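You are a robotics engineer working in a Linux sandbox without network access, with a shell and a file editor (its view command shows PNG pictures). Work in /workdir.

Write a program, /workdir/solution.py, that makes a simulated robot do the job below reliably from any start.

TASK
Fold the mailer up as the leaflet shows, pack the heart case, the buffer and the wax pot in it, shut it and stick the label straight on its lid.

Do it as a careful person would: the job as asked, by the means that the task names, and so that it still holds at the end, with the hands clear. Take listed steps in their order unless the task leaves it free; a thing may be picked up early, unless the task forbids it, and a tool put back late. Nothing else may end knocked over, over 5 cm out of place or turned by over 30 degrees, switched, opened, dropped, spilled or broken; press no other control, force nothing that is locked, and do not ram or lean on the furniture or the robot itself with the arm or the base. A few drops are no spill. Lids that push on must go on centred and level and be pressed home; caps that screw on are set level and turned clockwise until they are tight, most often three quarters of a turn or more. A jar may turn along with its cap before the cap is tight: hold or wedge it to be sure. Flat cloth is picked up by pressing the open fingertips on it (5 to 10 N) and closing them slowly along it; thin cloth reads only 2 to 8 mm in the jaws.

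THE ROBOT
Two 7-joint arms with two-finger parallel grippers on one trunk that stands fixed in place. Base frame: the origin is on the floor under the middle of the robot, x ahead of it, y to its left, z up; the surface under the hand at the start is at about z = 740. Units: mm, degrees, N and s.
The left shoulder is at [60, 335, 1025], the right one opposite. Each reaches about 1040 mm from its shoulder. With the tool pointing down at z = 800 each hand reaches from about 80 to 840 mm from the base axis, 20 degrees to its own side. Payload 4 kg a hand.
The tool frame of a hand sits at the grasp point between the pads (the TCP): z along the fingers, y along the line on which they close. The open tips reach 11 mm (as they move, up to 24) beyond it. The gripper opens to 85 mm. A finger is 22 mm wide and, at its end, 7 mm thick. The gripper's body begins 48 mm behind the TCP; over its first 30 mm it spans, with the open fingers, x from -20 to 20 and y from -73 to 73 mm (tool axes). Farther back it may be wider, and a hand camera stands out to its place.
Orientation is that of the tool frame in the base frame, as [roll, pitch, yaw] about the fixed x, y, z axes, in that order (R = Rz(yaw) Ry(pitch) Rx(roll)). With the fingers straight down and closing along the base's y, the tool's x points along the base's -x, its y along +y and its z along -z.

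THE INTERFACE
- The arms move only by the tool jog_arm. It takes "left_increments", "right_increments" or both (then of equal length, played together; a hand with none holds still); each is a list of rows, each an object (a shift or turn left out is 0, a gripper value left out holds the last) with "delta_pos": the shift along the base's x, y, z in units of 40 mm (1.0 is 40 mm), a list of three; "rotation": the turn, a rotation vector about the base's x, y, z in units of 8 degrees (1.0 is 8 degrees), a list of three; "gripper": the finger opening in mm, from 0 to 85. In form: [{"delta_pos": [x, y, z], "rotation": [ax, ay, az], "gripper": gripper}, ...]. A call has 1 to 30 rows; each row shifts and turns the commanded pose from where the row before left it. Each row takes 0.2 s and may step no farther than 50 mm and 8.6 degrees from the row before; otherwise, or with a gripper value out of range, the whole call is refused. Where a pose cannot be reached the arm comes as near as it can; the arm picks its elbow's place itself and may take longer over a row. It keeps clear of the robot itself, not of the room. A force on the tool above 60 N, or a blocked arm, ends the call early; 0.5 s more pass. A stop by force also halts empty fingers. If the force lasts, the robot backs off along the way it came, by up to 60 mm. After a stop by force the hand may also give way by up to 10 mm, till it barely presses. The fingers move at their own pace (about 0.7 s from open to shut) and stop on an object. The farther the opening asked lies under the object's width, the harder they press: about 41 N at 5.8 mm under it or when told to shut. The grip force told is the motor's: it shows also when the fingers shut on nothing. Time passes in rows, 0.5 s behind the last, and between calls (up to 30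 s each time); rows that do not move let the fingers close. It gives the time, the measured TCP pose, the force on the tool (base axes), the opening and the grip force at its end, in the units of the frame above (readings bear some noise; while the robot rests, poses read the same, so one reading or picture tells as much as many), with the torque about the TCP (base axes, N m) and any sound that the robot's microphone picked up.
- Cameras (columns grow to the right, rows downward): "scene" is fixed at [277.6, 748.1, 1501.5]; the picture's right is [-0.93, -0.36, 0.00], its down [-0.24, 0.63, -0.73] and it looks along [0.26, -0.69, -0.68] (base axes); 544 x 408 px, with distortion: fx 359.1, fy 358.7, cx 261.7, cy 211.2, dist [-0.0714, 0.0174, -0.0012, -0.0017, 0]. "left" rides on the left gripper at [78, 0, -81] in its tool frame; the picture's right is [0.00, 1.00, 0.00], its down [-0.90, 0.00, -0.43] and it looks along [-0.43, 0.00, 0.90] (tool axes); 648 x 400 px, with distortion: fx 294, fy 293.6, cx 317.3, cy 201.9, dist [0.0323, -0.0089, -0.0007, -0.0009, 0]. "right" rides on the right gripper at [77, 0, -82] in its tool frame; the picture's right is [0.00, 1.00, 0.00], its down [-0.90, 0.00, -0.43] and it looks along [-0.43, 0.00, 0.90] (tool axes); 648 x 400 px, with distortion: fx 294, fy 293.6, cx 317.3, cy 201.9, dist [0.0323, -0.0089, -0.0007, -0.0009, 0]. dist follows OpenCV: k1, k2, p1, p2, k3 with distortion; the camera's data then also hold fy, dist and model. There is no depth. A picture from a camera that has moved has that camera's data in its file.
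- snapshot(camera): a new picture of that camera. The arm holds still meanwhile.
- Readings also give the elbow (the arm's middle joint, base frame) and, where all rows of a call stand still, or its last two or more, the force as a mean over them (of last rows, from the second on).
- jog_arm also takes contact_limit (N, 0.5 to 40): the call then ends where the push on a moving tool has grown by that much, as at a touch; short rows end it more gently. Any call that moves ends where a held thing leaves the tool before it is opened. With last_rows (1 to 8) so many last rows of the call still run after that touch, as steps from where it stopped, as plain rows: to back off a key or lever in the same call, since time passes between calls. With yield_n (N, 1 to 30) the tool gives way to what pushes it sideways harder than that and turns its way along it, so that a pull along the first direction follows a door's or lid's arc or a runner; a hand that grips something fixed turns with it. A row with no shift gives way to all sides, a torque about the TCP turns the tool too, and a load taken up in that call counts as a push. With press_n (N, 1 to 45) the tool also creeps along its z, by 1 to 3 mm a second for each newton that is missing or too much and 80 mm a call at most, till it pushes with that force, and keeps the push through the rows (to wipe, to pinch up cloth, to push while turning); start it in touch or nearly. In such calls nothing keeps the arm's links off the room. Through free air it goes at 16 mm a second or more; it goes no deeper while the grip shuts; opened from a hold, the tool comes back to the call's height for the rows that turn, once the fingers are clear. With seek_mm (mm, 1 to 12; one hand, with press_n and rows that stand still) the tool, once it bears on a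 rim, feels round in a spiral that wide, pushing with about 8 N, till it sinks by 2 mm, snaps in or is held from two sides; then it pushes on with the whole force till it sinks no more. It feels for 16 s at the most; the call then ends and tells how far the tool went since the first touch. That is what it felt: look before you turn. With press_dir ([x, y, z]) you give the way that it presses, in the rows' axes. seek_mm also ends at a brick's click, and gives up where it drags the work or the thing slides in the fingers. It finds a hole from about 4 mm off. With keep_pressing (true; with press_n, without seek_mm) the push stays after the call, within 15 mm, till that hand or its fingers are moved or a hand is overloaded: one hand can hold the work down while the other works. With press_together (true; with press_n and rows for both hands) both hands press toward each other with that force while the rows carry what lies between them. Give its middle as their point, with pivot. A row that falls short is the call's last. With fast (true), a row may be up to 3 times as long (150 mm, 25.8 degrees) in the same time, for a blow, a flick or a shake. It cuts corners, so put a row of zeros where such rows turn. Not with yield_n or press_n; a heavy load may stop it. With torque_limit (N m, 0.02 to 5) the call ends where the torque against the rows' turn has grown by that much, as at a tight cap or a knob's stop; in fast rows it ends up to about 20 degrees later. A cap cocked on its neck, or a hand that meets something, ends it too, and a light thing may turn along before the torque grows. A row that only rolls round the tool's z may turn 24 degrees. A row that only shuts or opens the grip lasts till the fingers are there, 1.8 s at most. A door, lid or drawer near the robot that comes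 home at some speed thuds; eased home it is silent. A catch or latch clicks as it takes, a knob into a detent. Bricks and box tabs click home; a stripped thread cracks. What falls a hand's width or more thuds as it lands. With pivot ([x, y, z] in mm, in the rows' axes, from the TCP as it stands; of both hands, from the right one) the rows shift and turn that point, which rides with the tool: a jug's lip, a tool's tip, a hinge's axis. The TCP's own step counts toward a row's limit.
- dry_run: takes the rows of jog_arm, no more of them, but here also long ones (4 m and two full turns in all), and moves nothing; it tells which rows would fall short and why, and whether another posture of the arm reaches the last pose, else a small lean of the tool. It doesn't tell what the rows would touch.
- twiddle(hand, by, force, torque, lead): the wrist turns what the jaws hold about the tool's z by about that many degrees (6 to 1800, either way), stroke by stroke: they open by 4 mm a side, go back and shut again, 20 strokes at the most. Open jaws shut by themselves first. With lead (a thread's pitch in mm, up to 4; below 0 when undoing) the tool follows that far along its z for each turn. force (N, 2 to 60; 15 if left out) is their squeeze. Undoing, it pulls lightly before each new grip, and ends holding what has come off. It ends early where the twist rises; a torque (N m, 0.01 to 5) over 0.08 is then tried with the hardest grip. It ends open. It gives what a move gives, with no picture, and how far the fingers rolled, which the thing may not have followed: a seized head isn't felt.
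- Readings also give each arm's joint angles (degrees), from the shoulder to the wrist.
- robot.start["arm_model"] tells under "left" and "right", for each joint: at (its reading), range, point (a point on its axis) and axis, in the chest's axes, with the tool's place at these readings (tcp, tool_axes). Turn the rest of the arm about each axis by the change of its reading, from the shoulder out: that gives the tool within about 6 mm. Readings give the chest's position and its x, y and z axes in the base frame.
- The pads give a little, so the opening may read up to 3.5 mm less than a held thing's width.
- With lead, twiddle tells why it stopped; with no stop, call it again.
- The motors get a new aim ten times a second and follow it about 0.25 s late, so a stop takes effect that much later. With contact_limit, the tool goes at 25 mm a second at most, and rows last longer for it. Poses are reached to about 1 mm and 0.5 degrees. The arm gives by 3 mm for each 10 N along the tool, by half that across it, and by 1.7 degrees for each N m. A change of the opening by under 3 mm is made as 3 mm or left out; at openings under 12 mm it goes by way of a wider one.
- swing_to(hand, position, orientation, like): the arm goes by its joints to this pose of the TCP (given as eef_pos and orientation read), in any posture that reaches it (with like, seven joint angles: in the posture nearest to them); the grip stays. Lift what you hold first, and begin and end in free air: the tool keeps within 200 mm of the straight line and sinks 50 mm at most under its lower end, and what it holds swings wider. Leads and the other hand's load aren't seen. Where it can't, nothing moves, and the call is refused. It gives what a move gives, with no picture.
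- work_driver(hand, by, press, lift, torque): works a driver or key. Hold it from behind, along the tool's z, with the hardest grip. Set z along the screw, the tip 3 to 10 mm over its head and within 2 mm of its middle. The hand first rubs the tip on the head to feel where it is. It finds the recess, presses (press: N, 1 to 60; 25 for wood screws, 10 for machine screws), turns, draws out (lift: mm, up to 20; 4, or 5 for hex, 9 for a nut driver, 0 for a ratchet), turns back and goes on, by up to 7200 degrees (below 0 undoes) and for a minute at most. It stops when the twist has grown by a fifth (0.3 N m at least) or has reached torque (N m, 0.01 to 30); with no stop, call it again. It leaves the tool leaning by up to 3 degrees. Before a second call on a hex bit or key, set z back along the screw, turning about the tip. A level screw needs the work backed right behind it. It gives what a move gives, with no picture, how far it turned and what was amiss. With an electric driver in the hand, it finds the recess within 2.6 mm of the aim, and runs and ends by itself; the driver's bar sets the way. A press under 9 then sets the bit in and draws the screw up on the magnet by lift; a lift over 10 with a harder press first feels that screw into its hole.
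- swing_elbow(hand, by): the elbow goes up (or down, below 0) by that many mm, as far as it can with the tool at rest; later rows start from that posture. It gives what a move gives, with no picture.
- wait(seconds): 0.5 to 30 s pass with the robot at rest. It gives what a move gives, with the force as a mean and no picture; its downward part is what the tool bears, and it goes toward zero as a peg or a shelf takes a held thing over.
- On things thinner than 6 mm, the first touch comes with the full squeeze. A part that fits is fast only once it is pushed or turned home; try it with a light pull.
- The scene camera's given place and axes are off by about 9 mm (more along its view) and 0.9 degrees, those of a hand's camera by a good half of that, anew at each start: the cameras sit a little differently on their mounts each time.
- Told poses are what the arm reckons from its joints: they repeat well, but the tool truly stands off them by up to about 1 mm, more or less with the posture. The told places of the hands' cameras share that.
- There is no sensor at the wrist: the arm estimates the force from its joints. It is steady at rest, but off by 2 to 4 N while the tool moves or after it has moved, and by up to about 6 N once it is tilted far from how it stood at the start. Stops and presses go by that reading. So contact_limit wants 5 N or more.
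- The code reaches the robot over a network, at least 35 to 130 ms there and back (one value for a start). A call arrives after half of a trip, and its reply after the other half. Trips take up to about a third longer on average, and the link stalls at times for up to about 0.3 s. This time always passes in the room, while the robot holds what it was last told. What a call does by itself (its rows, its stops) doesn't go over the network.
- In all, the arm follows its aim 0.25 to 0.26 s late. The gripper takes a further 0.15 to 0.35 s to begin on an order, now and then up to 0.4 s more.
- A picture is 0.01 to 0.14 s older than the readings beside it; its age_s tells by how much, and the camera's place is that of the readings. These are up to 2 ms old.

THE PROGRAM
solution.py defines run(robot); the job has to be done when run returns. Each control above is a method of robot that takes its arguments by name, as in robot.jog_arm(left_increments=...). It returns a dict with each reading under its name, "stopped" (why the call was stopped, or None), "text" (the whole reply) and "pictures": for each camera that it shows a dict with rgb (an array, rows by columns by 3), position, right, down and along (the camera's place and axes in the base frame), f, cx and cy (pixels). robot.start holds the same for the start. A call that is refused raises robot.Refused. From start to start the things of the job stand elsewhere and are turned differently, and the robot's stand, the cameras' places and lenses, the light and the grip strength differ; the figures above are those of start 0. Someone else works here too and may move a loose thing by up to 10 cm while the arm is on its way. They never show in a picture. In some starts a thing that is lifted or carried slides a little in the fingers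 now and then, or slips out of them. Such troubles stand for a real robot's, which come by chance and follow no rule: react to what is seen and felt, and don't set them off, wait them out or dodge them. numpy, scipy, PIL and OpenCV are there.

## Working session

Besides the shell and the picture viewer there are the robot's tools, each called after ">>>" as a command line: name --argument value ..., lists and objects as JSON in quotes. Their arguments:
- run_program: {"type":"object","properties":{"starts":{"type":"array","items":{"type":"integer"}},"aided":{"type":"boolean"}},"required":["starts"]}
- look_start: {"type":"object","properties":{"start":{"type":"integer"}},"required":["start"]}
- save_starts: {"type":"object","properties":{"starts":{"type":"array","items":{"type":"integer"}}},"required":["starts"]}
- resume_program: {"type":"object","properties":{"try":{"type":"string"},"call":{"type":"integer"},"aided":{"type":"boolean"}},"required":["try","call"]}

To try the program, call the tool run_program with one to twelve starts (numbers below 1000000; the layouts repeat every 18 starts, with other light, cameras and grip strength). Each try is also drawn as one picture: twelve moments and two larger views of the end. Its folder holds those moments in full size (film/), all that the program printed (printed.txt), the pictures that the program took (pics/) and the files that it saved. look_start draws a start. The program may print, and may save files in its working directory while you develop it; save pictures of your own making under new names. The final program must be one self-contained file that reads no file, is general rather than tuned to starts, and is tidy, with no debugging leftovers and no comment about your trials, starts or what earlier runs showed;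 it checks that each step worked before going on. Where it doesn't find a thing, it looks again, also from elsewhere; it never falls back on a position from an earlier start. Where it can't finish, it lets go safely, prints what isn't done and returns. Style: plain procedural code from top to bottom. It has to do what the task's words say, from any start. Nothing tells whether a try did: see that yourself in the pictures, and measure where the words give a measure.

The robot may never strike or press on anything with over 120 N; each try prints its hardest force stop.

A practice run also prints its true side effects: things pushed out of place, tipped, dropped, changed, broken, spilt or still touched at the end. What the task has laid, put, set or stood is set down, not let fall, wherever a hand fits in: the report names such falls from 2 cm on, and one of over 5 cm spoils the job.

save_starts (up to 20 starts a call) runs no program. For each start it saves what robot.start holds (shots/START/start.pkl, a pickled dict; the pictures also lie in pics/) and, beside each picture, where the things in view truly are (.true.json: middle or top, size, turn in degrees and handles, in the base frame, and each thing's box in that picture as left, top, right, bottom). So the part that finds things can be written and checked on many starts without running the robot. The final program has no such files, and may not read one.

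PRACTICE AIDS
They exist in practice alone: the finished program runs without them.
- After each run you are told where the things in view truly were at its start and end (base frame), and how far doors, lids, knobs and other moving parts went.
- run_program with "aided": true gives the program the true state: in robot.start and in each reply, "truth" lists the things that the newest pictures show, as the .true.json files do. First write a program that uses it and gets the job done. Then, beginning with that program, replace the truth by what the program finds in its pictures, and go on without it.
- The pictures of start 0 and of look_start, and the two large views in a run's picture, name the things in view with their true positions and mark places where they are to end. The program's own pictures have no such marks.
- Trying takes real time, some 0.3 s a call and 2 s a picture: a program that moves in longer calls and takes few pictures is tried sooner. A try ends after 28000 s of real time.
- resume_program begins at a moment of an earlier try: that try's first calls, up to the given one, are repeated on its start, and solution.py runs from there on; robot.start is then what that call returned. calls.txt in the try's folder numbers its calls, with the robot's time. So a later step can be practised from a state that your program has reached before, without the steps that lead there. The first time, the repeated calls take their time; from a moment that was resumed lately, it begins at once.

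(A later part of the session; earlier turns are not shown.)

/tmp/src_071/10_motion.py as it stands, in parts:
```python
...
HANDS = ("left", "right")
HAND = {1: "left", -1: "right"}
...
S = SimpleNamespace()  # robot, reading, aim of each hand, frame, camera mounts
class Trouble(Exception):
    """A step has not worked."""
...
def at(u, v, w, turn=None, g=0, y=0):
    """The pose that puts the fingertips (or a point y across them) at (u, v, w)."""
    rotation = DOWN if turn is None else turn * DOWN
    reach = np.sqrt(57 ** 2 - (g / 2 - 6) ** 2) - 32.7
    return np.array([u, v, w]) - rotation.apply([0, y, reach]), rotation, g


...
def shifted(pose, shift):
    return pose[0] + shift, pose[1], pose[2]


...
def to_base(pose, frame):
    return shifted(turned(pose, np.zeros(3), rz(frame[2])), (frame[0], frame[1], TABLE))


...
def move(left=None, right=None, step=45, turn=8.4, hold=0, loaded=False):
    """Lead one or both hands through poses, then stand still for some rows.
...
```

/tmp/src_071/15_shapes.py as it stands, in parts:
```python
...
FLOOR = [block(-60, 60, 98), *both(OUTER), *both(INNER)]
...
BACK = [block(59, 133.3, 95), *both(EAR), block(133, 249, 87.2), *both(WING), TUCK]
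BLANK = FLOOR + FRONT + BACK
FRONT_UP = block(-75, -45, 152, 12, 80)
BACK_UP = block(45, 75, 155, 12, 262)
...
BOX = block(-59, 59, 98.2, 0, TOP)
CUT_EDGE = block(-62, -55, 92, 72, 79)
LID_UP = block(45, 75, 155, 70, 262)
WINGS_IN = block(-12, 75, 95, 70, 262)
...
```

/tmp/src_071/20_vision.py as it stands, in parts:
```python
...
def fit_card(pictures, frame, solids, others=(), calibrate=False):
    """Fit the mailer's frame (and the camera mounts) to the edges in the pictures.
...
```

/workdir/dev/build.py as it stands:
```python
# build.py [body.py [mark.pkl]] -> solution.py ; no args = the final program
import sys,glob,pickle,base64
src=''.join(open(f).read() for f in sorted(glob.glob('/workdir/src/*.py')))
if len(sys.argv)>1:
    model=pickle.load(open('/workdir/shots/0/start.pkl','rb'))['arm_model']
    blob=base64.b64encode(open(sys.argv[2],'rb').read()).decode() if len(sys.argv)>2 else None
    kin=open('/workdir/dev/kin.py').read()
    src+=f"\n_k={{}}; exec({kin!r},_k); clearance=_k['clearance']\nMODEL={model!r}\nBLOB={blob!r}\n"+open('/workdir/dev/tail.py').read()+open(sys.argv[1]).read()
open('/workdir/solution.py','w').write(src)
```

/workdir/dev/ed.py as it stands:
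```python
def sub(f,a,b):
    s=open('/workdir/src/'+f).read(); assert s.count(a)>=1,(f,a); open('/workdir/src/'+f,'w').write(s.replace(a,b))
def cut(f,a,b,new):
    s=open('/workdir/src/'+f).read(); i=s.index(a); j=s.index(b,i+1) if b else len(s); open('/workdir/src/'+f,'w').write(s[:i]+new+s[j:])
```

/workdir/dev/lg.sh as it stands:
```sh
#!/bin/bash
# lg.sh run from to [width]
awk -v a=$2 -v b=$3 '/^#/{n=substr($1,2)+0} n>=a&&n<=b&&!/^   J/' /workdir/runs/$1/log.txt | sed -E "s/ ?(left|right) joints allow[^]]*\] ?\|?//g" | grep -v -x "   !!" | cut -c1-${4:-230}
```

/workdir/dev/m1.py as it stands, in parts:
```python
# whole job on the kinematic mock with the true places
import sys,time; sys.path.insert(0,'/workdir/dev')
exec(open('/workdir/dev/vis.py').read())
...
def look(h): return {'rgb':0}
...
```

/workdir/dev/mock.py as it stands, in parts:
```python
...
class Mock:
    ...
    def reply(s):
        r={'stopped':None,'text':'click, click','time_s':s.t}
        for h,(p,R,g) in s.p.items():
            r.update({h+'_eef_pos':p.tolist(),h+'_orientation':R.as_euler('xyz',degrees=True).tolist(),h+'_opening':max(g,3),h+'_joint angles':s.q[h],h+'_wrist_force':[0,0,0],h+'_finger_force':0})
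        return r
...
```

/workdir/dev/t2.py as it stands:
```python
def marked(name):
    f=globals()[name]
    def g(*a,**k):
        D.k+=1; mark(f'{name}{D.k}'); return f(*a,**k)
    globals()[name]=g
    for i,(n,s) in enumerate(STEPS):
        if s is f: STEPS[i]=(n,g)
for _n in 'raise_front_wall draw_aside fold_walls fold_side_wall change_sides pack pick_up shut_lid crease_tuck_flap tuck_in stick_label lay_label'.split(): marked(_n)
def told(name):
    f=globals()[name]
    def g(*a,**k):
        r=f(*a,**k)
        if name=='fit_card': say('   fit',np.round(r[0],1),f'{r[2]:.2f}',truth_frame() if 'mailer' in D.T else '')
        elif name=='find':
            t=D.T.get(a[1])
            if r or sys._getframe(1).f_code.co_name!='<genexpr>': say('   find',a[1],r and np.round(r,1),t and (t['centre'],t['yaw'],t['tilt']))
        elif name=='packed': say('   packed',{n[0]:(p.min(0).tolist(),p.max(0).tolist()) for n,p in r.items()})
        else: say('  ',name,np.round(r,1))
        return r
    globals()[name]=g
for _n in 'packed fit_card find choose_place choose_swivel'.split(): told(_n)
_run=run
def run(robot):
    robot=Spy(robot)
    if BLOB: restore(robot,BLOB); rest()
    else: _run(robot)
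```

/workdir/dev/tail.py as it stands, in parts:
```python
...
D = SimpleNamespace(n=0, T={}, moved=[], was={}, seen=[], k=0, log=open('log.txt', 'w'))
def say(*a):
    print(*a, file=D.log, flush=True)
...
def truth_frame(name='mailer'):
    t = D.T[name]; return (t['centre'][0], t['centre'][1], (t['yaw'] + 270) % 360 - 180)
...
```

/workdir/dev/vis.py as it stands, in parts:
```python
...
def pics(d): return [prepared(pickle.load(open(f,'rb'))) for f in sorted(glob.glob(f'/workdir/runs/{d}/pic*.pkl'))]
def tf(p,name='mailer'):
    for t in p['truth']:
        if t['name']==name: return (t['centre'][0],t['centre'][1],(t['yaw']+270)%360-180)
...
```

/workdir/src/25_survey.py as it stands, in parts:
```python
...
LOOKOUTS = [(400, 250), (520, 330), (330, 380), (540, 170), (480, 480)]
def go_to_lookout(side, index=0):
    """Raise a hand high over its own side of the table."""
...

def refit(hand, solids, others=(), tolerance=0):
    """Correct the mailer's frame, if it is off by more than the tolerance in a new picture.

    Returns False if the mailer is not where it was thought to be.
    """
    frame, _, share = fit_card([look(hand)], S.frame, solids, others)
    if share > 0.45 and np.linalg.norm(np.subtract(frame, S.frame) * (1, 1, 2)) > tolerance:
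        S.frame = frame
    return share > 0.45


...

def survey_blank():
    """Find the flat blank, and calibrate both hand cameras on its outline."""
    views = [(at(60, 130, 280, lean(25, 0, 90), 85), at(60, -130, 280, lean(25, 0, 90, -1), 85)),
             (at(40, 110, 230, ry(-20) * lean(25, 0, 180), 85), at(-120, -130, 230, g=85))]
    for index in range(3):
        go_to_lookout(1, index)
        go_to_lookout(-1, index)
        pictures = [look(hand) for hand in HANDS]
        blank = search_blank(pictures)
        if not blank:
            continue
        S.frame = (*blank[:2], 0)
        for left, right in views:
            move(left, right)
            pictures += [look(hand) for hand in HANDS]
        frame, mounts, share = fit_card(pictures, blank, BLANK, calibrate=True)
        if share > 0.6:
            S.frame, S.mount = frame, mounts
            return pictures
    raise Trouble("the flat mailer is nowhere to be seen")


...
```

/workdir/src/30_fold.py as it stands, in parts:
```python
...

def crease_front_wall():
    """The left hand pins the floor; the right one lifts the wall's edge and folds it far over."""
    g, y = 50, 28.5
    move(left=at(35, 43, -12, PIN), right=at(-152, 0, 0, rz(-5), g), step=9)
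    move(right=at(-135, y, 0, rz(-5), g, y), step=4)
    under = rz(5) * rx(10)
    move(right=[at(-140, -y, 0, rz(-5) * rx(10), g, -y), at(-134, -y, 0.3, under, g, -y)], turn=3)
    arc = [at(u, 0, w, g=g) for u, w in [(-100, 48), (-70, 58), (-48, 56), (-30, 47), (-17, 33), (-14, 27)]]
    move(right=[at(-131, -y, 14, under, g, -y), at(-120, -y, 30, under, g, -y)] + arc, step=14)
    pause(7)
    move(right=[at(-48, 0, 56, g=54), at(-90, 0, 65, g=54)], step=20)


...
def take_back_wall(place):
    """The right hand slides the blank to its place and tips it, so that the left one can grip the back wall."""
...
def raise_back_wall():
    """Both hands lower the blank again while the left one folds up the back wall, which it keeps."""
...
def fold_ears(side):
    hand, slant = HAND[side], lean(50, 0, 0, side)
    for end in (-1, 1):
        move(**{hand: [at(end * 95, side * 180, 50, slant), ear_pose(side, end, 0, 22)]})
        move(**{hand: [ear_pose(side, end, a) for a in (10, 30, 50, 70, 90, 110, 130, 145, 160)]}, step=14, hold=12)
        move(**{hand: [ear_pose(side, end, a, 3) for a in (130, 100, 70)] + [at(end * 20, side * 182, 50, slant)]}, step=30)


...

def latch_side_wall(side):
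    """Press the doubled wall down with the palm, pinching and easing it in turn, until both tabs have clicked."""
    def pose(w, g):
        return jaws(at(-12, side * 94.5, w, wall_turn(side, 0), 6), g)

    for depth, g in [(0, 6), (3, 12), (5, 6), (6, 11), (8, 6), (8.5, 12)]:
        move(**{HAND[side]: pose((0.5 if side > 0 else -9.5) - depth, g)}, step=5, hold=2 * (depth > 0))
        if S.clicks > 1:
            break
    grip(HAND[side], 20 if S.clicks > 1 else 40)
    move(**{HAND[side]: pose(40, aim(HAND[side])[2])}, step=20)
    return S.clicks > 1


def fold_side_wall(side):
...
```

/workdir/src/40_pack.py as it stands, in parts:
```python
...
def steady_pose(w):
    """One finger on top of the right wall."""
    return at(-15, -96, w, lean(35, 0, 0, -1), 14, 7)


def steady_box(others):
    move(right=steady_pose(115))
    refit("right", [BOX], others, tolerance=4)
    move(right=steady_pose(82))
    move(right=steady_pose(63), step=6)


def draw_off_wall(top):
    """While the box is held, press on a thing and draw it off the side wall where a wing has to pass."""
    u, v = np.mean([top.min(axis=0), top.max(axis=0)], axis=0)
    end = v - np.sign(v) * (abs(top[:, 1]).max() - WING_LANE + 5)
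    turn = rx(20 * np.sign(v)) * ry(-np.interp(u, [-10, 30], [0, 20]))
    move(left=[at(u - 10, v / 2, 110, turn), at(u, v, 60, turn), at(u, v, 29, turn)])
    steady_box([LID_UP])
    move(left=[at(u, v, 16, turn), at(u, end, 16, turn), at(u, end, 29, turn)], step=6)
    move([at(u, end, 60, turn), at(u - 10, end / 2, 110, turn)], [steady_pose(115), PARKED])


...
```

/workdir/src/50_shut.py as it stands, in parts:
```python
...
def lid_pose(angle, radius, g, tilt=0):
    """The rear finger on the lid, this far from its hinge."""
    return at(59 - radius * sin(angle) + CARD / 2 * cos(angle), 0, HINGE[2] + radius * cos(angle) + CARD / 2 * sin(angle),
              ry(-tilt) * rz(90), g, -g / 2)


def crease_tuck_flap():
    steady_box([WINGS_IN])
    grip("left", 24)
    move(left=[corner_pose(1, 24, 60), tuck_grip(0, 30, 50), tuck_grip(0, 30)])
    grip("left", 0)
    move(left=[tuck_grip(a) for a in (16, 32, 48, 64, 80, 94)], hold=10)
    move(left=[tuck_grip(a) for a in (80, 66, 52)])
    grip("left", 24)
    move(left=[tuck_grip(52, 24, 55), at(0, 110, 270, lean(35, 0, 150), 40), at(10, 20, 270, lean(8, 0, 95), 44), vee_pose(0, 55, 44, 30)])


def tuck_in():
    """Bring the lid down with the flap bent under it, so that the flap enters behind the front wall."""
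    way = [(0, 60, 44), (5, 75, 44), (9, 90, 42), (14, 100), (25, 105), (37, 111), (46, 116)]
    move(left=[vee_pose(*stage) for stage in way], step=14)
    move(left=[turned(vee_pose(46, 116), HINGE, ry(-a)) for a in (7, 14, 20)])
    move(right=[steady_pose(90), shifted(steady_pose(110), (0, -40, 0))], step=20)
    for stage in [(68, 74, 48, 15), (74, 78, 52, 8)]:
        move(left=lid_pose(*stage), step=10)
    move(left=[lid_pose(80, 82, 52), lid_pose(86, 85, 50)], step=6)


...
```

```bash
cd /workdir && cat > /tmp/e.py <<'EOF'
import sys; sys.path.insert(0,'/workdir/dev')
from ed import *
sub('50_shut.py','''    move(right=[steady_pose(90), shifted(steady_pose(110), (0, -40, 0))], step=20)
    for stage in [(68, 74, 48, 15), (74, 78, 52, 8)]:
        move(left=lid_pose(*stage), step=10)
''','''    for stage in [(68, 74, 48, 15), (74, 78, 52, 8)]:
        move(left=lid_pose(*stage), step=10)
    move(right=[steady_pose(90), shifted(steady_pose(110), (0, -40, 0))], step=20)
''')
sub('40_pack.py','at(-15, -96, w,','at(-15, -97, w,')
sub('40_pack.py','refit("right", [BOX], others, tolerance=4)','refit("right", [BOX], others, tolerance=3)')
cut('25_survey.py','def refit(','def survey_blank','''def best_fit(picture, solids, others, offsets):
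    """The best of the fits that begin at these offsets from the mailer's frame, and its share."""
    fits = [fit_card([picture], guess, solids, others) for guess in S.frame + offsets.reshape(3, -1).T]
    return max(fits, key=lambda fit: fit[2])[::2]


def refit(hand, solids, others=(), tolerance=0):
    """Correct the mailer's frame, if it is off by more than the tolerance in a new picture.

    Returns False if the mailer is not near where it was thought to be.
    """
    picture = look(hand)
    frame, share = best_fit(picture, solids, others, np.zeros(3))
    if share < 0.85:
        other = best_fit(picture, solids, others, np.mgrid[-14:15:14, -14:15:14, 0:1])
        frame, share = other if other[1] > max(0.7, share + 0.12) else (frame, share)
    if share > 0.45 and np.linalg.norm(np.subtract(frame, S.frame) * (1, 1, 2)) > tolerance:
        S.frame = frame
    return share > 0.45


def seek_mailer(side, solids, others):
    """Look for the mailer from high up, all round the place where it stood."""
    for index in range(len(LOOKOUTS)):
        go_to_lookout(side, index)
        frame, share = best_fit(look(HAND[side]), solids, others, np.mgrid[-105:106:35, -105:106:35, -20:21:20])
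        if share > 0.65:
            S.frame = frame
            return
    raise Trouble("the mailer is nowhere to be seen")


''')
EOF
python /tmp/e.py; cat > /tmp/r1.py <<'EOF'
exec(open('/workdir/dev/vis.py').read())
import time
def spec(p,k):
    return None
for run in ['071_start23','071_start26']:
    P=[p for p in pics(run) if p['who']=='refit']
    specs=[(BLANK,[]),(BLANK,[]),(FLOOR+BACK,[FRONT_UP]),(FLOOR,[FRONT_UP,BACK_UP])]+[([BOX],[LID_UP])]*6+[([BOX],[WINGS_IN]),([BOX],[CUT_EDGE]),([BOX],[CUT_EDGE])]
    print(run,len(P))
    for p,(so,ot) in zip(P,specs):
        S.mount=p['mount']; look=lambda h:p
        S.frame=p['frame']; refit(p['hand'],so,ot); f0=np.array(S.frame); out=[]; t=time.time()
        for d in [(15,0,0),(-15,0,0),(0,15,0),(0,-15,0),(12,12,3),(-20,-10,-4),(25,0,0),(0,40,0)]:
            S.frame=tuple(f0+d); ok=refit(p['hand'],so,ot); out.append(f"{np.linalg.norm((S.frame-f0)*(1,1,2)):.0f}" if ok else 'no')
        print(p['hand'],len(so),np.round(f0-(tf(p) or f0),1),out,f'{(time.time()-t)/8:.2f}s')
EOF
python /tmp/r1.py
```

```text
071_start23 13
right 15 [-0.6  0.3 -0.3] ['0', '0', '0', '0', '0', '0', '0', '0'] 0.04s
left 15 [-0.6  1.  -0.4] ['0', '0', '0', '0', '0', '0', '0', '0'] 0.41s
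right 12 [-0.4 -0.7 -0.1] ['0', '0', '0', '0', '0', '0', '0', '0'] 0.09s
right 5 [-2.3 -2.8  0.6] ['0', '0', '0', '1', '0', 'no', '0', '0'] 0.31s
left 1 [-0.9 -0.4  0.1] ['0', '0', '0', '0', '0', '0', '0', 'no'] 0.18s
left 1 [-1.1  0.   0.1] ['0', '0', '0', '0', '0', '0', '19', '0'] 0.19s
left 1 [-0.3 -0.1 -0. ] ['0', '0', '0', '0', '0', '0', 'no', 'no'] 0.20s
left 1 [-0.9 -0.3  0. ] ['0', '0', '0', '0', '0', '0', 'no', '0'] 0.12s
right 1 [-1.3 -0.9  0.1] ['0', '0', '0', '0', '0', '0', '0', '0'] 0.04s
left 1 [-1.1  0.5  0. ] ['0', '0', '0', '0', '0', '0', '0', '0'] 0.12s
right 1 [-1.6 -0.1  0.6] ['0', '0', '0', '0', '0', '0', '0', '0'] 0.05s
right 1 [-2.3 -0.9  0.2] ['0', '0', '0', '0', '0', '0', '11', '0'] 0.15s
left 1 [-1.1 -0.2  0.3] ['0', '0', '0', '1', '0', '0', '0', 'no'] 0.20s
071_start26 13
right 15 [ 0.7 -0.   0. ] ['0', '0', '0', '0', '0', '0', '0', '0'] 0.04s
left 15 [ 0.9  1.1 -0.1] ['0', '0', '0', '0', '0', '0', '0', '0'] 0.28s
right 12 [-0.1  0.1 -0.1] ['0', '0', '0', '0', '0', '0', '0', '0'] 0.06s
right 5 [-0.7 -2.   0.4] ['0', '0', '0', '0', '0', 'no', '0', '0'] 0.18s
left 1 [-0.3 -0.6  0.3] ['0', '0', '0', '0', '0', '0', '0', 'no'] 0.22s
left 1 [-0.5 -0.5  0.3] ['0', '0', '0', '0', '0', '0', '19', '0'] 0.21s
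left 1 [-0.4 -0.7  0.3] ['0', '0', '0', '0', '0', '0', '0', 'no'] 0.16s
left 1 [-0.6 -0.7  0.2] ['0', '0', '0', '0', '0', '0', '13', '0'] 0.15s
right 1 [ 0.4 -1.4  0.2] ['0', '0', '0', '0', '0', '0', '0', '0'] 0.09s
left 1 [-1.6 -0.7  0.3] ['0', '0', '0', '0', '0', '0', '0', '0'] 0.15s
right 1 [ 0.5 -0.3  0.2] ['0', '0', '0', '0', '0', '0', '0', 'no'] 0.09s
right 1 [-0.7 -0.8  0.2] ['0', '0', '0', '0', '0', '0', '0', 'no'] 0.14s
left 1 [ 0.1 -0.2  0.2] ['0', '0', '0', '0', '0', '0', '1', 'no'] 0.32s
```

```bash
cd /workdir && sed -i 's/np.mgrid\[-14:15:14, -14:15:14, 0:1\]/np.mgrid[-28:29:14, -28:29:14, 0:1]/' src/25_survey.py && python /tmp/r1.py | cut -c1-100 | head -14 && python - <<'EOF'
s=open('/workdir/dev/t2.py').read()
s=s.replace("if name=='fit_card': say('   fit',np.round(r[0],1),f'{r[2]:.2f}',truth_frame() if 'mailer' in D.T else '')","if name=='best_fit': say('   fit',np.round(r[0],1),f'{r[1]:.2f}',truth_frame() if 'mailer' in D.T else '')\n        elif name=='fit_card':\n            if k.get('calibrate'): say('   cal',np.round(r[0],1),f'{r[2]:.2f}',truth_frame() if 'mailer' in D.T else '')")
s=s.replace("'packed fit_card find","'packed best_fit fit_card find")
open('/workdir/dev/t2.py','w').write(s)
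EOF
python dev/build.py dev/t2.py
```

```text
071_start23 13
right 15 [-0.6  0.3 -0.3] ['0', '0', '0', '0', '0', '0', '0', '0'] 0.04s
left 15 [-0.6  1.  -0.4] ['0', '0', '0', '0', '0', '0', '0', '0'] 0.79s
right 12 [-0.4 -0.7 -0.1] ['0', '0', '0', '0', '0', '0', '0', '0'] 0.18s
right 5 [-2.3 -2.8  0.6] ['0', '0', '0', '1', '0', '1', '0', '0'] 0.71s
left 1 [-0.9 -0.4  0.1] ['0', '0', '0', '0', '0', '0', '0', '0'] 0.41s
left 1 [-1.1  0.   0.1] ['0', '0', '0', '0', '0', '0', '0', '0'] 0.44s
left 1 [-0.3 -0.1 -0. ] ['0', '0', '0', '0', '0', '0', '0', '0'] 0.48s
left 1 [-0.9 -0.3  0. ] ['0', '0', '0', '0', '0', '0', '0', '0'] 0.26s
right 1 [-1.3 -0.9  0.1] ['0', '0', '0', '0', '0', '0', '0', '0'] 0.15s
left 1 [-1.1  0.5  0. ] ['0', '0', '0', '0', '0', '0', '0', '0'] 0.28s
right 1 [-1.6 -0.1  0.6] ['0', '0', '0', '0', '0', '0', '0', '0'] 0.09s
right 1 [-2.3 -0.9  0.2] ['0', '0', '0', '0', '0', '0', '0', '0'] 0.32s
left 1 [-1.1 -0.2  0.3] ['1', '1', '0', '1', '0', '0', '1', 'no'] 0.46s
```

>>> run_program --starts '[24,25,27,29]' --aided true

```text
start 24: the program ran to its end; ended at 421 s after 225 calls; force stops 0; side effects: none; picture: runs/074_start24/film.png
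truly, at the start (base frame, mm): mailer middle [562.0, -5.0, 741.0], turned -98.0 degrees; heart case middle [580.0, 424.0, 748.0], turned 111.0 degrees; mailer inside top [566.0, -5.0, 743.0], turned -98.0 degrees; buffer middle [694.0, 470.0, 748.0], turned 170.0 degrees; wax pot middle [478.0, 242.0, 748.0], turned 52.0 degrees; label middle [740.0, -331.0, 815.0], turned -60.0 degrees; mailer left inner wall middle [593.0, 210.0, 741.0], turned to 0.0 degrees (shut 90.0, open 0.0); mailer left front ear middle [485.0, 129.0, 741.0], turned to -0.0 degrees (shut 90.0, open 0.0); mailer left wall top middle [587.0, 170.0, 741.0], turned to 0.0 degrees (shut 90.0, open 0.0); mailer right front ear middle [450.0, -111.0, 741.0], turned to -0.0 degrees (shut 90.0, open 0.0); mailer left outer wall middle [581.0, 130.0, 741.0], turned to -0.0 degrees (shut 90.0, open 0.0); mailer right outer wall middle [542.0, -139.0, 741.0], turned to -0.0 degrees (shut 90.0, open 0.0); mailer right wall top middle [536.0, -180.0, 741.0], turned to 0.0 degrees (shut 90.0, open 0.0); mailer right inner wall middle [531.0, -220.0, 741.0], turned to 0.0 degrees (shut 90.0, open 0.0); mailer front wall middle [466.0, 9.0, 741.0], turned to 0.0 degrees (shut 90.0, open 0.0); mailer right back ear middle [638.0, -139.0, 741.0], turned to 0.0 degrees (shut 90.0, open 0.0)
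truly, at the end (base frame, mm): mailer middle [508.0, 32.0, 741.0], turned -85.0 degrees; label middle [511.0, 11.0, 816.0], turned -85.0 degrees; mailer lid middle [509.0, 32.0, 814.0], turned to 91.5 degrees (shut 90.0, open 0.0); mailer right wall top middle [516.0, -63.0, 817.0], turned to 83.4 degrees (shut 90.0, open 0.0); mailer left wall top middle [500.0, 127.0, 817.0], turned to 86.5 degrees (shut 90.0, open 0.0); mailer right lid wing middle [517.0, -50.0, 787.0], turned to 99.9 degrees (shut 90.0, open 0.0); mailer front wall middle [449.0, 27.0, 779.0], turned to 89.4 degrees (shut 90.0, open 0.0); mailer tuck flap middle [452.0, 27.0, 778.0], turned to 88.2 degrees (shut 90.0, open 0.0); mailer right inner wall middle [516.0, -59.0, 780.0], turned to 96.0 degrees (shut 90.0, open 0.0); mailer right front ear middle [483.0, -66.0, 778.0], turned to 89.5 degrees (shut 90.0, open 0.0); mailer left lid wing middle [503.0, 114.0, 787.0], turned to 99.8 degrees (shut 90.0, open 0.0); mailer left outer wall middle [500.0, 130.0, 779.0], turned to 89.6 degrees (shut 90.0, open 0.0); mailer right outer wall middle [516.0, -66.0, 779.0], turned to 89.7 degrees (shut 90.0, open 0.0); mailer left inner wall middle [500.0, 123.0, 780.0], turned to 93.0 degrees (shut 90.0, open 0.0); mailer back wall middle [566.0, 37.0, 779.0], turned to 90.8 degrees (shut 90.0, open 0.0)
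truly, parts that move: mailer left inner wall turns from 90 (shut) to 0 (open) degrees: 0 at the start, 0 to 103.4 on the way, 93 at the end; mailer left front ear turns from 90 (shut) to 0 (open) degrees: -0 at the start, -29.8 to 153.6 on the way, 89.5 at the end; mailer left wall top turns from 90 (shut) to 0 (open) degrees: 0 at the start, 0 to 98.5 on the way, 86.5 at the end; mailer right front ear turns from 90 (shut) to 0 (open) degrees: -0 at the start, -29.8 to 154.7 on the way, 89.5 at the end; mailer left outer wall turns from 90 (shut) to 0 (open) degrees: -0 at the start, -0 to 90.3 on the way, 89.6 at the end; mailer right outer wall turns from 90 (shut) to 0 (open) degrees: -0 at the start, -0 to 90.4 on the way, 89.7 at the end; mailer right wall top turns from 90 (shut) to 0 (open) degrees: 0 at the start, -0.2 to 84.2 on the way, 83.4 at the end; mailer right inner wall turns from 90 (shut) to 0 (open) degrees: 0 at the start, 0 to 118.7 on the way, 96 at the end
The mailer is folded, packed, shut and labelled.

start 25: the program ran to its end; ended at 449 s after 243 calls; force stops 0; side effects: none; picture: runs/074_start25/film.png
truly, at the start (base frame, mm): mailer middle [548.0, -105.0, 741.0], turned -71.0 degrees; heart case middle [576.0, 352.0, 748.0], turned -28.0 degrees; mailer inside top [552.0, -104.0, 743.0], turned -71.0 degrees; buffer middle [800.0, 145.0, 748.0], turned -54.0 degrees; wax pot middle [762.0, 273.0, 748.0], turned -68.0 degrees; label middle [677.0, -445.0, 815.0], turned -103.0 degrees; mailer left inner wall middle [479.0, 101.0, 741.0], turned to 0.0 degrees (shut 90.0, open 0.0); mailer front wall middle [457.0, -136.0, 741.0], turned to -0.0 degrees (shut 90.0, open 0.0); mailer right front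 ear middle [496.0, -251.0, 741.0], turned to -0.0 degrees (shut 90.0, open 0.0); mailer left wall top middle [491.0, 62.0, 741.0], turned to 0.0 degrees (shut 90.0, open 0.0); mailer left outer wall middle [505.0, 24.0, 741.0], turned to -0.0 degrees (shut 90.0, open 0.0); mailer right outer wall middle [591.0, -234.0, 741.0], turned to -0.0 degrees (shut 90.0, open 0.0); mailer left back ear middle [599.0, 40.0, 741.0], turned to 0.0 degrees (shut 90.0, open 0.0); mailer left front ear middle [419.0, -20.0, 741.0], turned to -0.0 degrees (shut 90.0, open 0.0); mailer right wall top middle [604.0, -273.0, 741.0], turned to 0.0 degrees (shut 90.0, open 0.0); mailer right inner wall middle [617.0, -311.0, 741.0], turned to 0.0 degrees (shut 90.0, open 0.0)
truly, at the end (base frame, mm): label middle [500.0, -58.0, 816.0], turned -85.0 degrees; mailer lid middle [497.0, -36.0, 814.0], turned to 91.5 degrees (shut 90.0, open 0.0); mailer left wall top middle [490.0, 59.0, 817.0], turned to 86.2 degrees (shut 90.0, open 0.0); mailer right wall top middle [503.0, -130.0, 816.0], turned to 93.3 degrees (shut 90.0, open 0.0); mailer right lid wing middle [504.0, -117.0, 787.0], turned to 99.7 degrees (shut 90.0, open 0.0); mailer left lid wing middle [492.0, 47.0, 787.0], turned to 99.3 degrees (shut 90.0, open 0.0); mailer front wall middle [437.0, -40.0, 779.0], turned to 89.4 degrees (shut 90.0, open 0.0); mailer tuck flap middle [440.0, -40.0, 778.0], turned to 88.2 degrees (shut 90.0, open 0.0); mailer left outer wall middle [489.0, 63.0, 779.0], turned to 89.6 degrees (shut 90.0, open 0.0); mailer left inner wall middle [490.0, 56.0, 780.0], turned to 93.2 degrees (shut 90.0, open 0.0); mailer right front ear middle [471.0, -133.0, 778.0], turned to 89.5 degrees (shut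 90.0, open 0.0); mailer right inner wall middle [503.0, -127.0, 779.0], turned to 86.1 degrees (shut 90.0, open 0.0); mailer right outer wall middle [504.0, -134.0, 779.0], turned to 89.7 degrees (shut 90.0, open 0.0); mailer back wall middle [555.0, -31.0, 779.0], turned to 90.8 degrees (shut 90.0, open 0.0)
truly, parts that move: mailer left inner wall turns from 90 (shut) to 0 (open) degrees: 0 at the start, 0 to 109.7 on the way, 93.2 at the end; mailer front wall turns from 90 (shut) to 0 (open) degrees: -0 at the start, -0 to 148.9 on the way, 89.4 at the end; mailer right front ear turns from 90 (shut) to 0 (open) degrees: -0 at the start, -35 to 153.3 on the way, 89.5 at the end; mailer left wall top turns from 90 (shut) to 0 (open) degrees: 0 at the start, 0 to 98.6 on the way, 86.2 at the end; mailer left outer wall turns from 90 (shut) to 0 (open) degrees: -0 at the start, -0 to 90.3 on the way, 89.6 at the end; mailer right outer wall turns from 90 (shut) to 0 (open) degrees: -0 at the start, -0 to 90.4 on the way, 89.7 at the end; mailer left back ear turns from 90 (shut) to 0 (open) degrees: 0 at the start, 0 to 157.2 on the way, 89.5 at the end; mailer left front ear turns from 90 (shut) to 0 (open) degrees: -0 at the start, -35 to 156.2 on the way, 89.5 at the end
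The mailer is folded, packed, shut and labelled.

start 27: the program ran to its end; ended at 438 s after 229 calls; force stops 0; side effects: none; picture: runs/074_start27/film.png
truly, at the start (base frame, mm): mailer middle [501.0, -23.0, 741.0], turned -101.0 degrees; heart case middle [708.0, 351.0, 748.0], turned -68.0 degrees; mailer inside top [505.0, -24.0, 743.0], turned -101.0 degrees; buffer middle [448.0, 313.0, 748.0], turned 167.0 degrees; wax pot middle [599.0, 272.0, 748.0], turned -38.0 degrees; label middle [613.0, -332.0, 815.0], turned -104.0 degrees; mailer right outer wall middle [476.0, -157.0, 741.0], turned to -0.0 degrees (shut 90.0, open 0.0); mailer right front ear middle [385.0, -124.0, 741.0], turned to -0.0 degrees (shut 90.0, open 0.0); mailer right wall top middle [468.0, -197.0, 741.0], turned to 0.0 degrees (shut 90.0, open 0.0); mailer front wall middle [407.0, -5.0, 741.0], turned to -0.0 degrees (shut 90.0, open 0.0); mailer left inner wall middle [542.0, 190.0, 741.0], turned to 0.0 degrees (shut 90.0, open 0.0); mailer right inner wall middle [460.0, -236.0, 741.0], turned to 0.0 degrees (shut 90.0, open 0.0); mailer right back ear middle [572.0, -160.0, 741.0], turned to 0.0 degrees (shut 90.0, open 0.0); mailer left wall top middle [535.0, 151.0, 741.0], turned to 0.0 degrees (shut 90.0, open 0.0); mailer back wall middle [596.0, -41.0, 741.0], turned to -0.0 degrees (shut 90.0, open 0.0); mailer left front ear middle [431.0, 114.0, 741.0], turned to -0.0 degrees (shut 90.0, open 0.0)
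truly, at the end (base frame, mm): mailer middle [468.0, 70.0, 741.0], turned -90.0 degrees; label middle [468.0, 50.0, 816.0], turned -89.0 degrees; mailer right wall top middle [468.0, -25.0, 817.0], turned to 83.0 degrees (shut 90.0, open 0.0); mailer lid middle [468.0, 70.0, 814.0], turned to 91.5 degrees (shut 90.0, open 0.0); mailer left wall top middle [468.0, 165.0, 817.0], turned to 89.0 degrees (shut 90.0, open 0.0); mailer right lid wing middle [470.0, -12.0, 787.0], turned to 99.7 degrees (shut 90.0, open 0.0); mailer right inner wall middle [468.0, -21.0, 780.0], turned to 96.4 degrees (shut 90.0, open 0.0); mailer right front ear middle [435.0, -25.0, 778.0], turned to 89.5 degrees (shut 90.0, open 0.0); mailer front wall middle [408.0, 70.0, 779.0], turned to 89.4 degrees (shut 90.0, open 0.0); mailer left lid wing middle [470.0, 152.0, 787.0], turned to 99.7 degrees (shut 90.0, open 0.0); mailer tuck flap middle [411.0, 70.0, 778.0], turned to 88.2 degrees (shut 90.0, open 0.0); mailer right outer wall middle [468.0, -29.0, 779.0], turned to 89.7 degrees (shut 90.0, open 0.0); mailer left outer wall middle [468.0, 168.0, 779.0], turned to 89.6 degrees (shut 90.0, open 0.0); mailer left inner wall middle [468.0, 161.0, 780.0], turned to 90.4 degrees (shut 90.0, open 0.0); mailer back wall middle [526.0, 70.0, 779.0], turned to 90.8 degrees (shut 90.0, open 0.0)
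truly, parts that move: mailer right outer wall turns from 90 (shut) to 0 (open) degrees: -0 at the start, -0 to 90.4 on the way, 89.7 at the end; mailer right front ear turns from 90 (shut) to 0 (open) degrees: -0 at the start, -33.2 to 154.4 on the way, 89.5 at the end; mailer right wall top turns from 90 (shut) to 0 (open) degrees: 0 at the start, -0.1 to 84.7 on the way, 83 at the end; mailer front wall turns from 90 (shut) to 0 (open) degrees: -0 at the start, -0 to 148.5 on the way, 89.4 at the end; mailer left inner wall turns from 90 (shut) to 0 (open) degrees: 0 at the start, 0 to 109.7 on the way, 90.4 at the end; mailer right inner wall turns from 90 (shut) to 0 (open) degrees: 0 at the start, 0 to 112.2 on the way, 96.4 at the end; mailer right back ear turns from 90 (shut) to 0 (open) degrees: 0 at the start, -1 to 156.7 on the way, 89.5 at the end; mailer left wall top turns from 90 (shut) to 0 (open) degrees: 0 at the start, 0 to 98.9 on the way, 89 at the end
The mailer is folded, packed, shut and labelled.

start 29: the program ran to its end; ended at 435 s after 232 calls; force stops 0; side effects: none; picture: runs/074_start29/film.png
truly, at the start (base frame, mm): mailer middle [575.0, 139.0, 741.0], turned -86.0 degrees; heart case middle [710.0, 449.0, 748.0], turned -174.0 degrees; mailer inside top [579.0, 140.0, 743.0], turned -86.0 degrees; buffer middle [457.0, 309.0, 748.0], turned -162.0 degrees; wax pot middle [548.0, 467.0, 748.0], turned 55.0 degrees; label middle [782.0, -228.0, 815.0], turned -116.0 degrees; mailer left inner wall middle [559.0, 356.0, 741.0], turned to 0.0 degrees (shut 90.0, open 0.0); brass upright middle [745.0, 770.0, 847.0], turned -90.0 degrees; mailer right front ear middle [489.0, 11.0, 741.0], turned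 to -0.0 degrees (shut 90.0, open 0.0); brass hook middle [727.0, 715.0, 774.0], turned -90.0 degrees; oak cross bar middle [665.0, 750.0, 748.0], turned -90.0 degrees; white tray middle [540.0, 790.0, 752.0], turned -90.0 degrees; mailer left wall top middle [562.0, 316.0, 741.0], turned to 0.0 degrees (shut 90.0, open 0.0); brass upright middle [745.0, 820.0, 847.0], turned -90.0 degrees; mailer front wall middle [479.0, 132.0, 741.0], turned to -0.0 degrees (shut 90.0, open 0.0); mailer right wall top middle [588.0, -37.0, 741.0], turned to 0.0 degrees (shut 90.0, open 0.0)
truly, at the end (base frame, mm): mailer middle [527.0, 122.0, 741.0], turned -82.0 degrees; label middle [531.0, 101.0, 816.0], turned -82.0 degrees; mailer right wall top middle [541.0, 28.0, 817.0], turned to 81.0 degrees (shut 90.0, open 0.0); mailer left wall top middle [513.0, 217.0, 817.0], turned to 88.4 degrees (shut 90.0, open 0.0); mailer lid middle [528.0, 123.0, 814.0], turned to 91.5 degrees (shut 90.0, open 0.0); mailer right lid wing middle [541.0, 41.0, 787.0], turned to 99.7 degrees (shut 90.0, open 0.0); mailer right front ear middle [509.0, 24.0, 778.0], turned to 89.5 degrees (shut 90.0, open 0.0); mailer front wall middle [468.0, 114.0, 779.0], turned to 89.4 degrees (shut 90.0, open 0.0); mailer tuck flap middle [471.0, 114.0, 778.0], turned to 88.2 degrees (shut 90.0, open 0.0); mailer right inner wall middle [540.0, 32.0, 781.0], turned to 98.4 degrees (shut 90.0, open 0.0); mailer right outer wall middle [542.0, 25.0, 779.0], turned to 89.7 degrees (shut 90.0, open 0.0); mailer left lid wing middle [517.0, 204.0, 787.0], turned to 99.7 degrees (shut 90.0, open 0.0); mailer left outer wall middle [513.0, 220.0, 779.0], turned to 89.6 degrees (shut 90.0, open 0.0); mailer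 left inner wall middle [514.0, 213.0, 780.0], turned to 91.0 degrees (shut 90.0, open 0.0); mailer back wall middle [585.0, 131.0, 779.0], turned to 90.8 degrees (shut 90.0, open 0.0)
truly, parts that move: mailer left inner wall turns from 90 (shut) to 0 (open) degrees: 0 at the start, 0 to 110.1 on the way, 91 at the end; mailer right front ear turns from 90 (shut) to 0 (open) degrees: -0 at the start, -27.9 to 152.9 on the way, 89.5 at the end; mailer left wall top turns from 90 (shut) to 0 (open) degrees: 0 at the start, 0 to 99.5 on the way, 88.4 at the end; mailer front wall turns from 90 (shut) to 0 (open) degrees: -0 at the start, -0 to 147.3 on the way, 89.4 at the end; mailer right wall top turns from 90 (shut) to 0 (open) degrees: 0 at the start, -0.2 to 84 on the way, 81 at the end; mailer left front ear turns from 90 (shut) to 0 (open) degrees: -0 at the start, -27.9 to 159.1 on the way, 89.5 at the end; mailer left outer wall turns from 90 (shut) to 0 (open) degrees: -0 at the start, -0 to 90.4 on the way, 89.6 at the end; mailer right outer wall turns from 90 (shut) to 0 (open) degrees: -0 at the start, -0 to 90.4 on the way, 89.7 at the end
The mailer is folded, packed, shut and labelled.
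```

```bash
cd /workdir && cat > dev/sm.py <<'EOF'
# sm.py run... : odd events of a try
import sys,re,glob,collections
for pat in sys.argv[1:]:
  for d in sorted(glob.glob(f'/workdir/runs/{pat}*')):
    L=open(d+'/log.txt').read().split('\n'); out=[]; who=''; n=0; cnt=collections.Counter(); fmax=(0,''); gap=(99,'')
    for l in L:
        m=re.match(r'#(\d+) t\d+ (\w+):',l)
        if m:
            n,who=int(m[1]),m[2]; cnt[who]+=1
            for f in re.findall(r'F\[(-?\d+),(-?\d+),(-?\d+)\]',l):
                f=sum(int(x)**2 for x in f)**.5
                if who not in('latch_side_wall','steady_box','crease_front_wall','crease_tuck_flap','tuck_in') and f>fmax[0]: fmax=(round(f),f'{who}#{n}')
            g=re.search(r'gap(-?\d+)/',l)
            if g and int(g[1])<gap[0]: gap=(int(g[1]),f'{who}#{n}')
        elif l.startswith('   !!'):
            t=re.sub(r' ?(left|right) joints allow[^]]*\] ?\|?','',l[6:]).replace('; the commanded pose is now the measured one','').replace('the held thing left the tool','LEFT').replace('stopped in row ','r').replace('heard: ','').replace(' hand','').strip()
            if t and t!='click, click': out.append(f'{who}#{n}:{t[:70]}')
        elif l.startswith('   fit'):
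            m=re.search(r'\] (\d\.\d+)',l)
        elif l.startswith('   find') and 'None' in l.split('(')[0]: out.append(f'#{n}:nofind {l.split()[1]}')
        elif l.startswith('   packed'): last=l.strip()
    usual=dict(raise_front_wall=5,take_front_wall=2,take_back_wall=5,double_side_wall=26,latch_side_wall=6,pick_up=9,carry=12,stow=6,draw_aside=0,draw_off_wall=0,go_to_lookout=2,press_lid_home=3,peel_label=5,let_go=0,packed=1)
    print(d.split('/')[-1],'calls',n,'F',*fmax,'gap',*gap,{k:cnt[k] for k in usual if cnt[k]!=usual[k]}); print('    ','; '.join(out))
EOF
python dev/sm.py 074; dev/lg.sh 074_start27 10 36 200 | grep -v "^#.* pic"
```

```text
074_start24 calls 224 F 13 lay_label#207 gap 11 steady_box#146 {'raise_front_wall': 4, 'double_side_wall': 27, 'latch_side_wall': 7, 'draw_aside': 2, 'draw_off_wall': 3, 'packed': 2}
     double_side_wall#55:r1 (right): LEFT; double_side_wall#59:r1 (right): LEFT; double_side_wall#87:r1 (left): LEFT
074_start25 calls 242 F 12 lay_label#226 gap 9 steady_box#163 {'raise_front_wall': 4, 'double_side_wall': 24, 'latch_side_wall': 7, 'pick_up': 12, 'carry': 13, 'stow': 7, 'draw_aside': 4, 'draw_off_wall': 3, 'go_to_lookout': 4, 'packed': 2}
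     #11:nofind buffer; carry#142:r9 (left): LEFT; tuck_in#202:r1 (left): LEFT
074_start27 calls 228 F 15 lay_label#211 gap 6 steady_box#150 {'raise_front_wall': 4, 'double_side_wall': 24, 'latch_side_wall': 8, 'draw_aside': 4, 'draw_off_wall': 3, 'packed': 2}
     latch_side_wall#66:r8 (right): LEFT
074_start29 calls 231 F 14 lay_label#214 gap 9 steady_box#153 {'raise_front_wall': 4, 'double_side_wall': 24, 'latch_side_wall': 9, 'draw_aside': 2, 'draw_off_wall': 3, 'go_to_lookout': 6, 'packed': 2}
     #11:nofind label; #13:nofind label; #15:nofind label
   cal [500.7 -22.3 -10.8] 0.87 (501.0, -23.0, -11.0)
   find heart case [705.8 351.1 111.9] ([708.0, 351.0, 748.0], -68.0, 0)
   find wax pot [597.  272.2  40.9] ([599.0, 272.0, 748.0], -38.0, 0)
   find buffer [446.  312.3 167.4] ([448.0, 313.0, 748.0], 167.0, 0)
   find label [ 612.3 -330.7  -14.4] ([613.0, -332.0, 815.0], -104.0, 0)
   choose_place [470.7  69.    0. ]
#11 t20 look_closely: L[-122.9,317.4,145.8] g85.1 F[2,-1,-1] |[501,-23,741]-11/0 
   find buffer [446.8 312.  166.8] ([448.0, 313.0, 748.0], 167.0, 0)
MARK draw_aside1 12
#13 t21 draw_aside: L[-116.3,318.8,23.9] g0.0 F[0,2,0] |[501,-23,741]-11/0 
#14 t24 draw_aside: L[-129.6,389.1,23.8] g0.0 F[0,0,-2] |[501,-23,741]-11/0  b[-128,389,8]189/0
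#15 t25 look_closely: L[-136.4,386.9,145.6] g85.1 F[2,-1,-1] |[501,-23,741]-11/0 
   find buffer [446.9 383.4 177.4] ([448.0, 384.0, 748.0], 178.0, 0)
#17 t28 look_closely: L[5.5,306.5,142.1] g85.1 F[2,0,-1] |[501,-23,741]-11/0 
   find wax pot [598.1 272.5  81.4] ([599.0, 272.0, 748.0], -38.0, 0)
MARK draw_aside2 18
#19 t30 draw_aside: L[40.7,308.0,24.5] g0.0 F[2,0,-1] |[501,-23,741]-11/0 
#20 t33 draw_aside: L[22.2,403.1,24.4] g0.0 F[3,-1,-2] |[501,-23,741]-11/0  w[22,402,8]-17/0
#21 t34 look_closely: L[-9.9,394.6,142.5] g85.1 F[2,1,0] |[501,-23,741]-11/0 
   find wax pot [597.5 368.3  91.8] ([598.0, 368.0, 748.0], -28.0, 0)
MARK raise_front_wall3 22
#23 t37 raise_front_wall: L[40.8,150.7,209.7] g0.0 F[3,2,-1] R[-149.5,-9.5,149.4] g85.1 F[1,-1,2] |[501,-23,741]-11/0 
#24 t40 raise_front_wall: L[45.8,120.4,200.1] g0.0 F[2,2,-2] |[501,-23,741]-11/0 
   fit [500.9 -21.6 -10.9] 0.92 (501.0, -23.0, -11.0)
#26 t41 raise_front_wall: L[44.7,42.1,15.6] g0.0 F[2,1,-1] R[-155.6,0.5,11.5] g50.4 F[1,0,1] |[501,-23,741]-11/0 
   fit [502.8 -19.3 -11.1] 0.81 (501.0, -23.0, -11.0)
   fit [502.1 -19.5 -10.9] 0.85 (501.0, -23.0, -11.0)
#28 t47 crease_front_wall: L[42.0,41.7,6.4] g0.0 F[5,2,30] R[-152.5,0.9,0.1] g50.4 F[0,-1,2] |[501,-23,741]-11/0 
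#29 t48 crease_front_wall: R[-146.1,0.6,0.2] g49.9 F[-9,0,0] |[501,-23,741]-11/0 
#30 t50 crease_front_wall: R[-144.7,-1.4,5.3] g50.8 F[-9,-2,3] |[502,-23,741]-11/0 fw=7
#31 t54 crease_front_wall: L[43.3,42.1,6.4] g0.0 F[8,0,27] R[-20.8,3.3,35.2] g52.4 F[-10,-1,16] |[504,-24,741]-9/0 fw=145 lfe=-19 rfe=-19
#32 t62 crease_front_wall: R[-18.6,2.5,32.3] g51.3 F[-7,1,11] gap25/186 |[504,-24,741]-9/0 fw=148 lfe=-33 rfe=-33
#33 t64 crease_front_wall: R[-90.2,0.5,65.8] g54.1 F[1,0,0] |[504,-24,741]-9/0 fw=87 lfe=-15 rfe=-15
#34 t67 raise_front_wall: L[45.4,129.5,120.1] g0.0 F[3,0,-3] R[-62.3,-59.0,210.1] g85.1 F[1,0,0] |[502,-22,742]-9/0 
   fit [500.6 -20.8  -9.3] 0.99 (502.0, -22.0, -9.0)
#36 t69 take_front_wall: R[-62.4,-29.2,43.6] g72.0 F[-1,0,2] |[502,-22,742]-9/0 
```

```bash
cd /workdir && sed -i 's/turn = rx(20 \* np.sign(v))/turn = rx(27 * np.sign(v))/' src/40_pack.py && cat > /tmp/x1.py <<'EOF'
def rest():
    global move
    real=move; k=[0]
    def fake(**kw):
        global move
        k[0]+=1
        if k[0]==3:
            S.aim={h:to_base(kw[h],S.frame) for h in HANDS}; move=real
    move=fake
    take_back_wall(S.frame); raise_back_wall(); fold_ears(-1)
    # a wall that is missed once
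    global wall_pose
    fold_side_wall(-1)
EOF
cat dev/t2.py /tmp/x1.py > /tmp/body.py && python dev/build.py /tmp/body.py runs/071_start24/mark_raise_back_wall4.pkl
```

```text
(no output)
```

>>> resume_program --try "071_start24" --call 34 --aided true

```text
start 24: the program ran to its end; ended at 138 s after 43 calls; force stops 0; side effects: pk box back is still touched; pk box left back ear is still touched; picture: runs/075_start24/film.png
truly, at the start (base frame, mm): mailer middle [562.0, -5.0, 741.0], turned -98.0 degrees; heart case middle [580.0, 424.0, 748.0], turned 111.0 degrees; mailer inside top [566.0, -5.0, 743.0], turned -98.0 degrees; buffer middle [694.0, 470.0, 748.0], turned 170.0 degrees; wax pot middle [478.0, 242.0, 748.0], turned 52.0 degrees; label middle [740.0, -331.0, 815.0], turned -60.0 degrees; mailer left inner wall middle [593.0, 210.0, 741.0], turned to 0.0 degrees (shut 90.0, open 0.0); mailer left front ear middle [485.0, 129.0, 741.0], turned to -0.0 degrees (shut 90.0, open 0.0); mailer left wall top middle [587.0, 170.0, 741.0], turned to 0.0 degrees (shut 90.0, open 0.0); mailer right front ear middle [450.0, -111.0, 741.0], turned to -0.0 degrees (shut 90.0, open 0.0); mailer left outer wall middle [581.0, 130.0, 741.0], turned to -0.0 degrees (shut 90.0, open 0.0); mailer right outer wall middle [542.0, -139.0, 741.0], turned to -0.0 degrees (shut 90.0, open 0.0); mailer right wall top middle [536.0, -180.0, 741.0], turned to 0.0 degrees (shut 90.0, open 0.0); mailer right inner wall middle [531.0, -220.0, 741.0], turned to 0.0 degrees (shut 90.0, open 0.0); mailer front wall middle [466.0, 9.0, 741.0], turned to 0.0 degrees (shut 90.0, open 0.0); mailer right back ear middle [638.0, -139.0, 741.0],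 turned to 0.0 degrees (shut 90.0, open 0.0)
truly, at the end (base frame, mm): mailer middle [516.0, 31.0, 741.0], turned -87.0 degrees; heart case middle [580.0, 424.0, 748.0], turned 111.0 degrees; mailer inside top [520.0, 31.0, 743.0], turned -87.0 degrees; buffer middle [694.0, 470.0, 748.0], turned 170.0 degrees; wax pot middle [479.0, 326.0, 748.0], turned 63.0 degrees; label middle [740.0, -331.0, 815.0], turned -60.0 degrees; mailer right wall top middle [521.0, -64.0, 817.0], turned to 81.6 degrees (shut 90.0, open 0.0); mailer right inner wall middle [521.0, -60.0, 781.0], turned to 97.8 degrees (shut 90.0, open 0.0); mailer right outer wall middle [521.0, -68.0, 779.0], turned to 89.7 degrees (shut 90.0, open 0.0); mailer left back ear middle [567.0, 155.0, 778.0], turned to 1.1 degrees (shut 90.0, open 0.0); mailer right front ear middle [487.0, -66.0, 779.0], turned to 89.5 degrees (shut 90.0, open 0.0); mailer right back ear middle [554.0, -62.0, 778.0], turned to 89.5 degrees (shut 90.0, open 0.0); mailer left lid wing middle [568.0, 149.0, 874.0], turned to 0.3 degrees (shut 90.0, open 0.0); mailer left outer wall middle [508.0, 167.0, 742.0], turned to 0.3 degrees (shut 90.0, open 0.0); mailer right lid wing middle [582.0, -81.0, 874.0], turned to -0.0 degrees (shut 90.0, open 0.0); mailer back wall middle [575.0, 34.0, 779.0], turned to 89.8 degrees (shut 90.0, open 0.0)
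truly, parts that move: mailer left inner wall turns from 90 (shut) to 0 (open) degrees: 0 at the start, 0 to 0.3 on the way, 0.3 at the end; mailer left front ear turns from 90 (shut) to 0 (open) degrees: -0 at the start, -28 to -0 on the way, -12.7 at the end; mailer left wall top turns from 90 (shut) to 0 (open) degrees: 0 at the start, 0 to 5.9 on the way, 1.2 at the end; mailer right front ear turns from 90 (shut) to 0 (open) degrees: -0 at the start, -28 to 154.1 on the way, 89.5 at the end; mailer left outer wall turns from 90 (shut) to 0 (open) degrees: -0 at the start, -0.1 to 2.5 on the way, 0.3 at the end; mailer right outer wall turns from 90 (shut) to 0 (open) degrees: -0 at the start, -0 to 90.3 on the way, 89.7 at the end; mailer right wall top turns from 90 (shut) to 0 (open) degrees: 0 at the start, -0.2 to 81.6 on the way, 81.6 at the end; mailer right inner wall turns from 90 (shut) to 0 (open) degrees: 0 at the start, 0 to 117.2 on the way, 97.8 at the end
```

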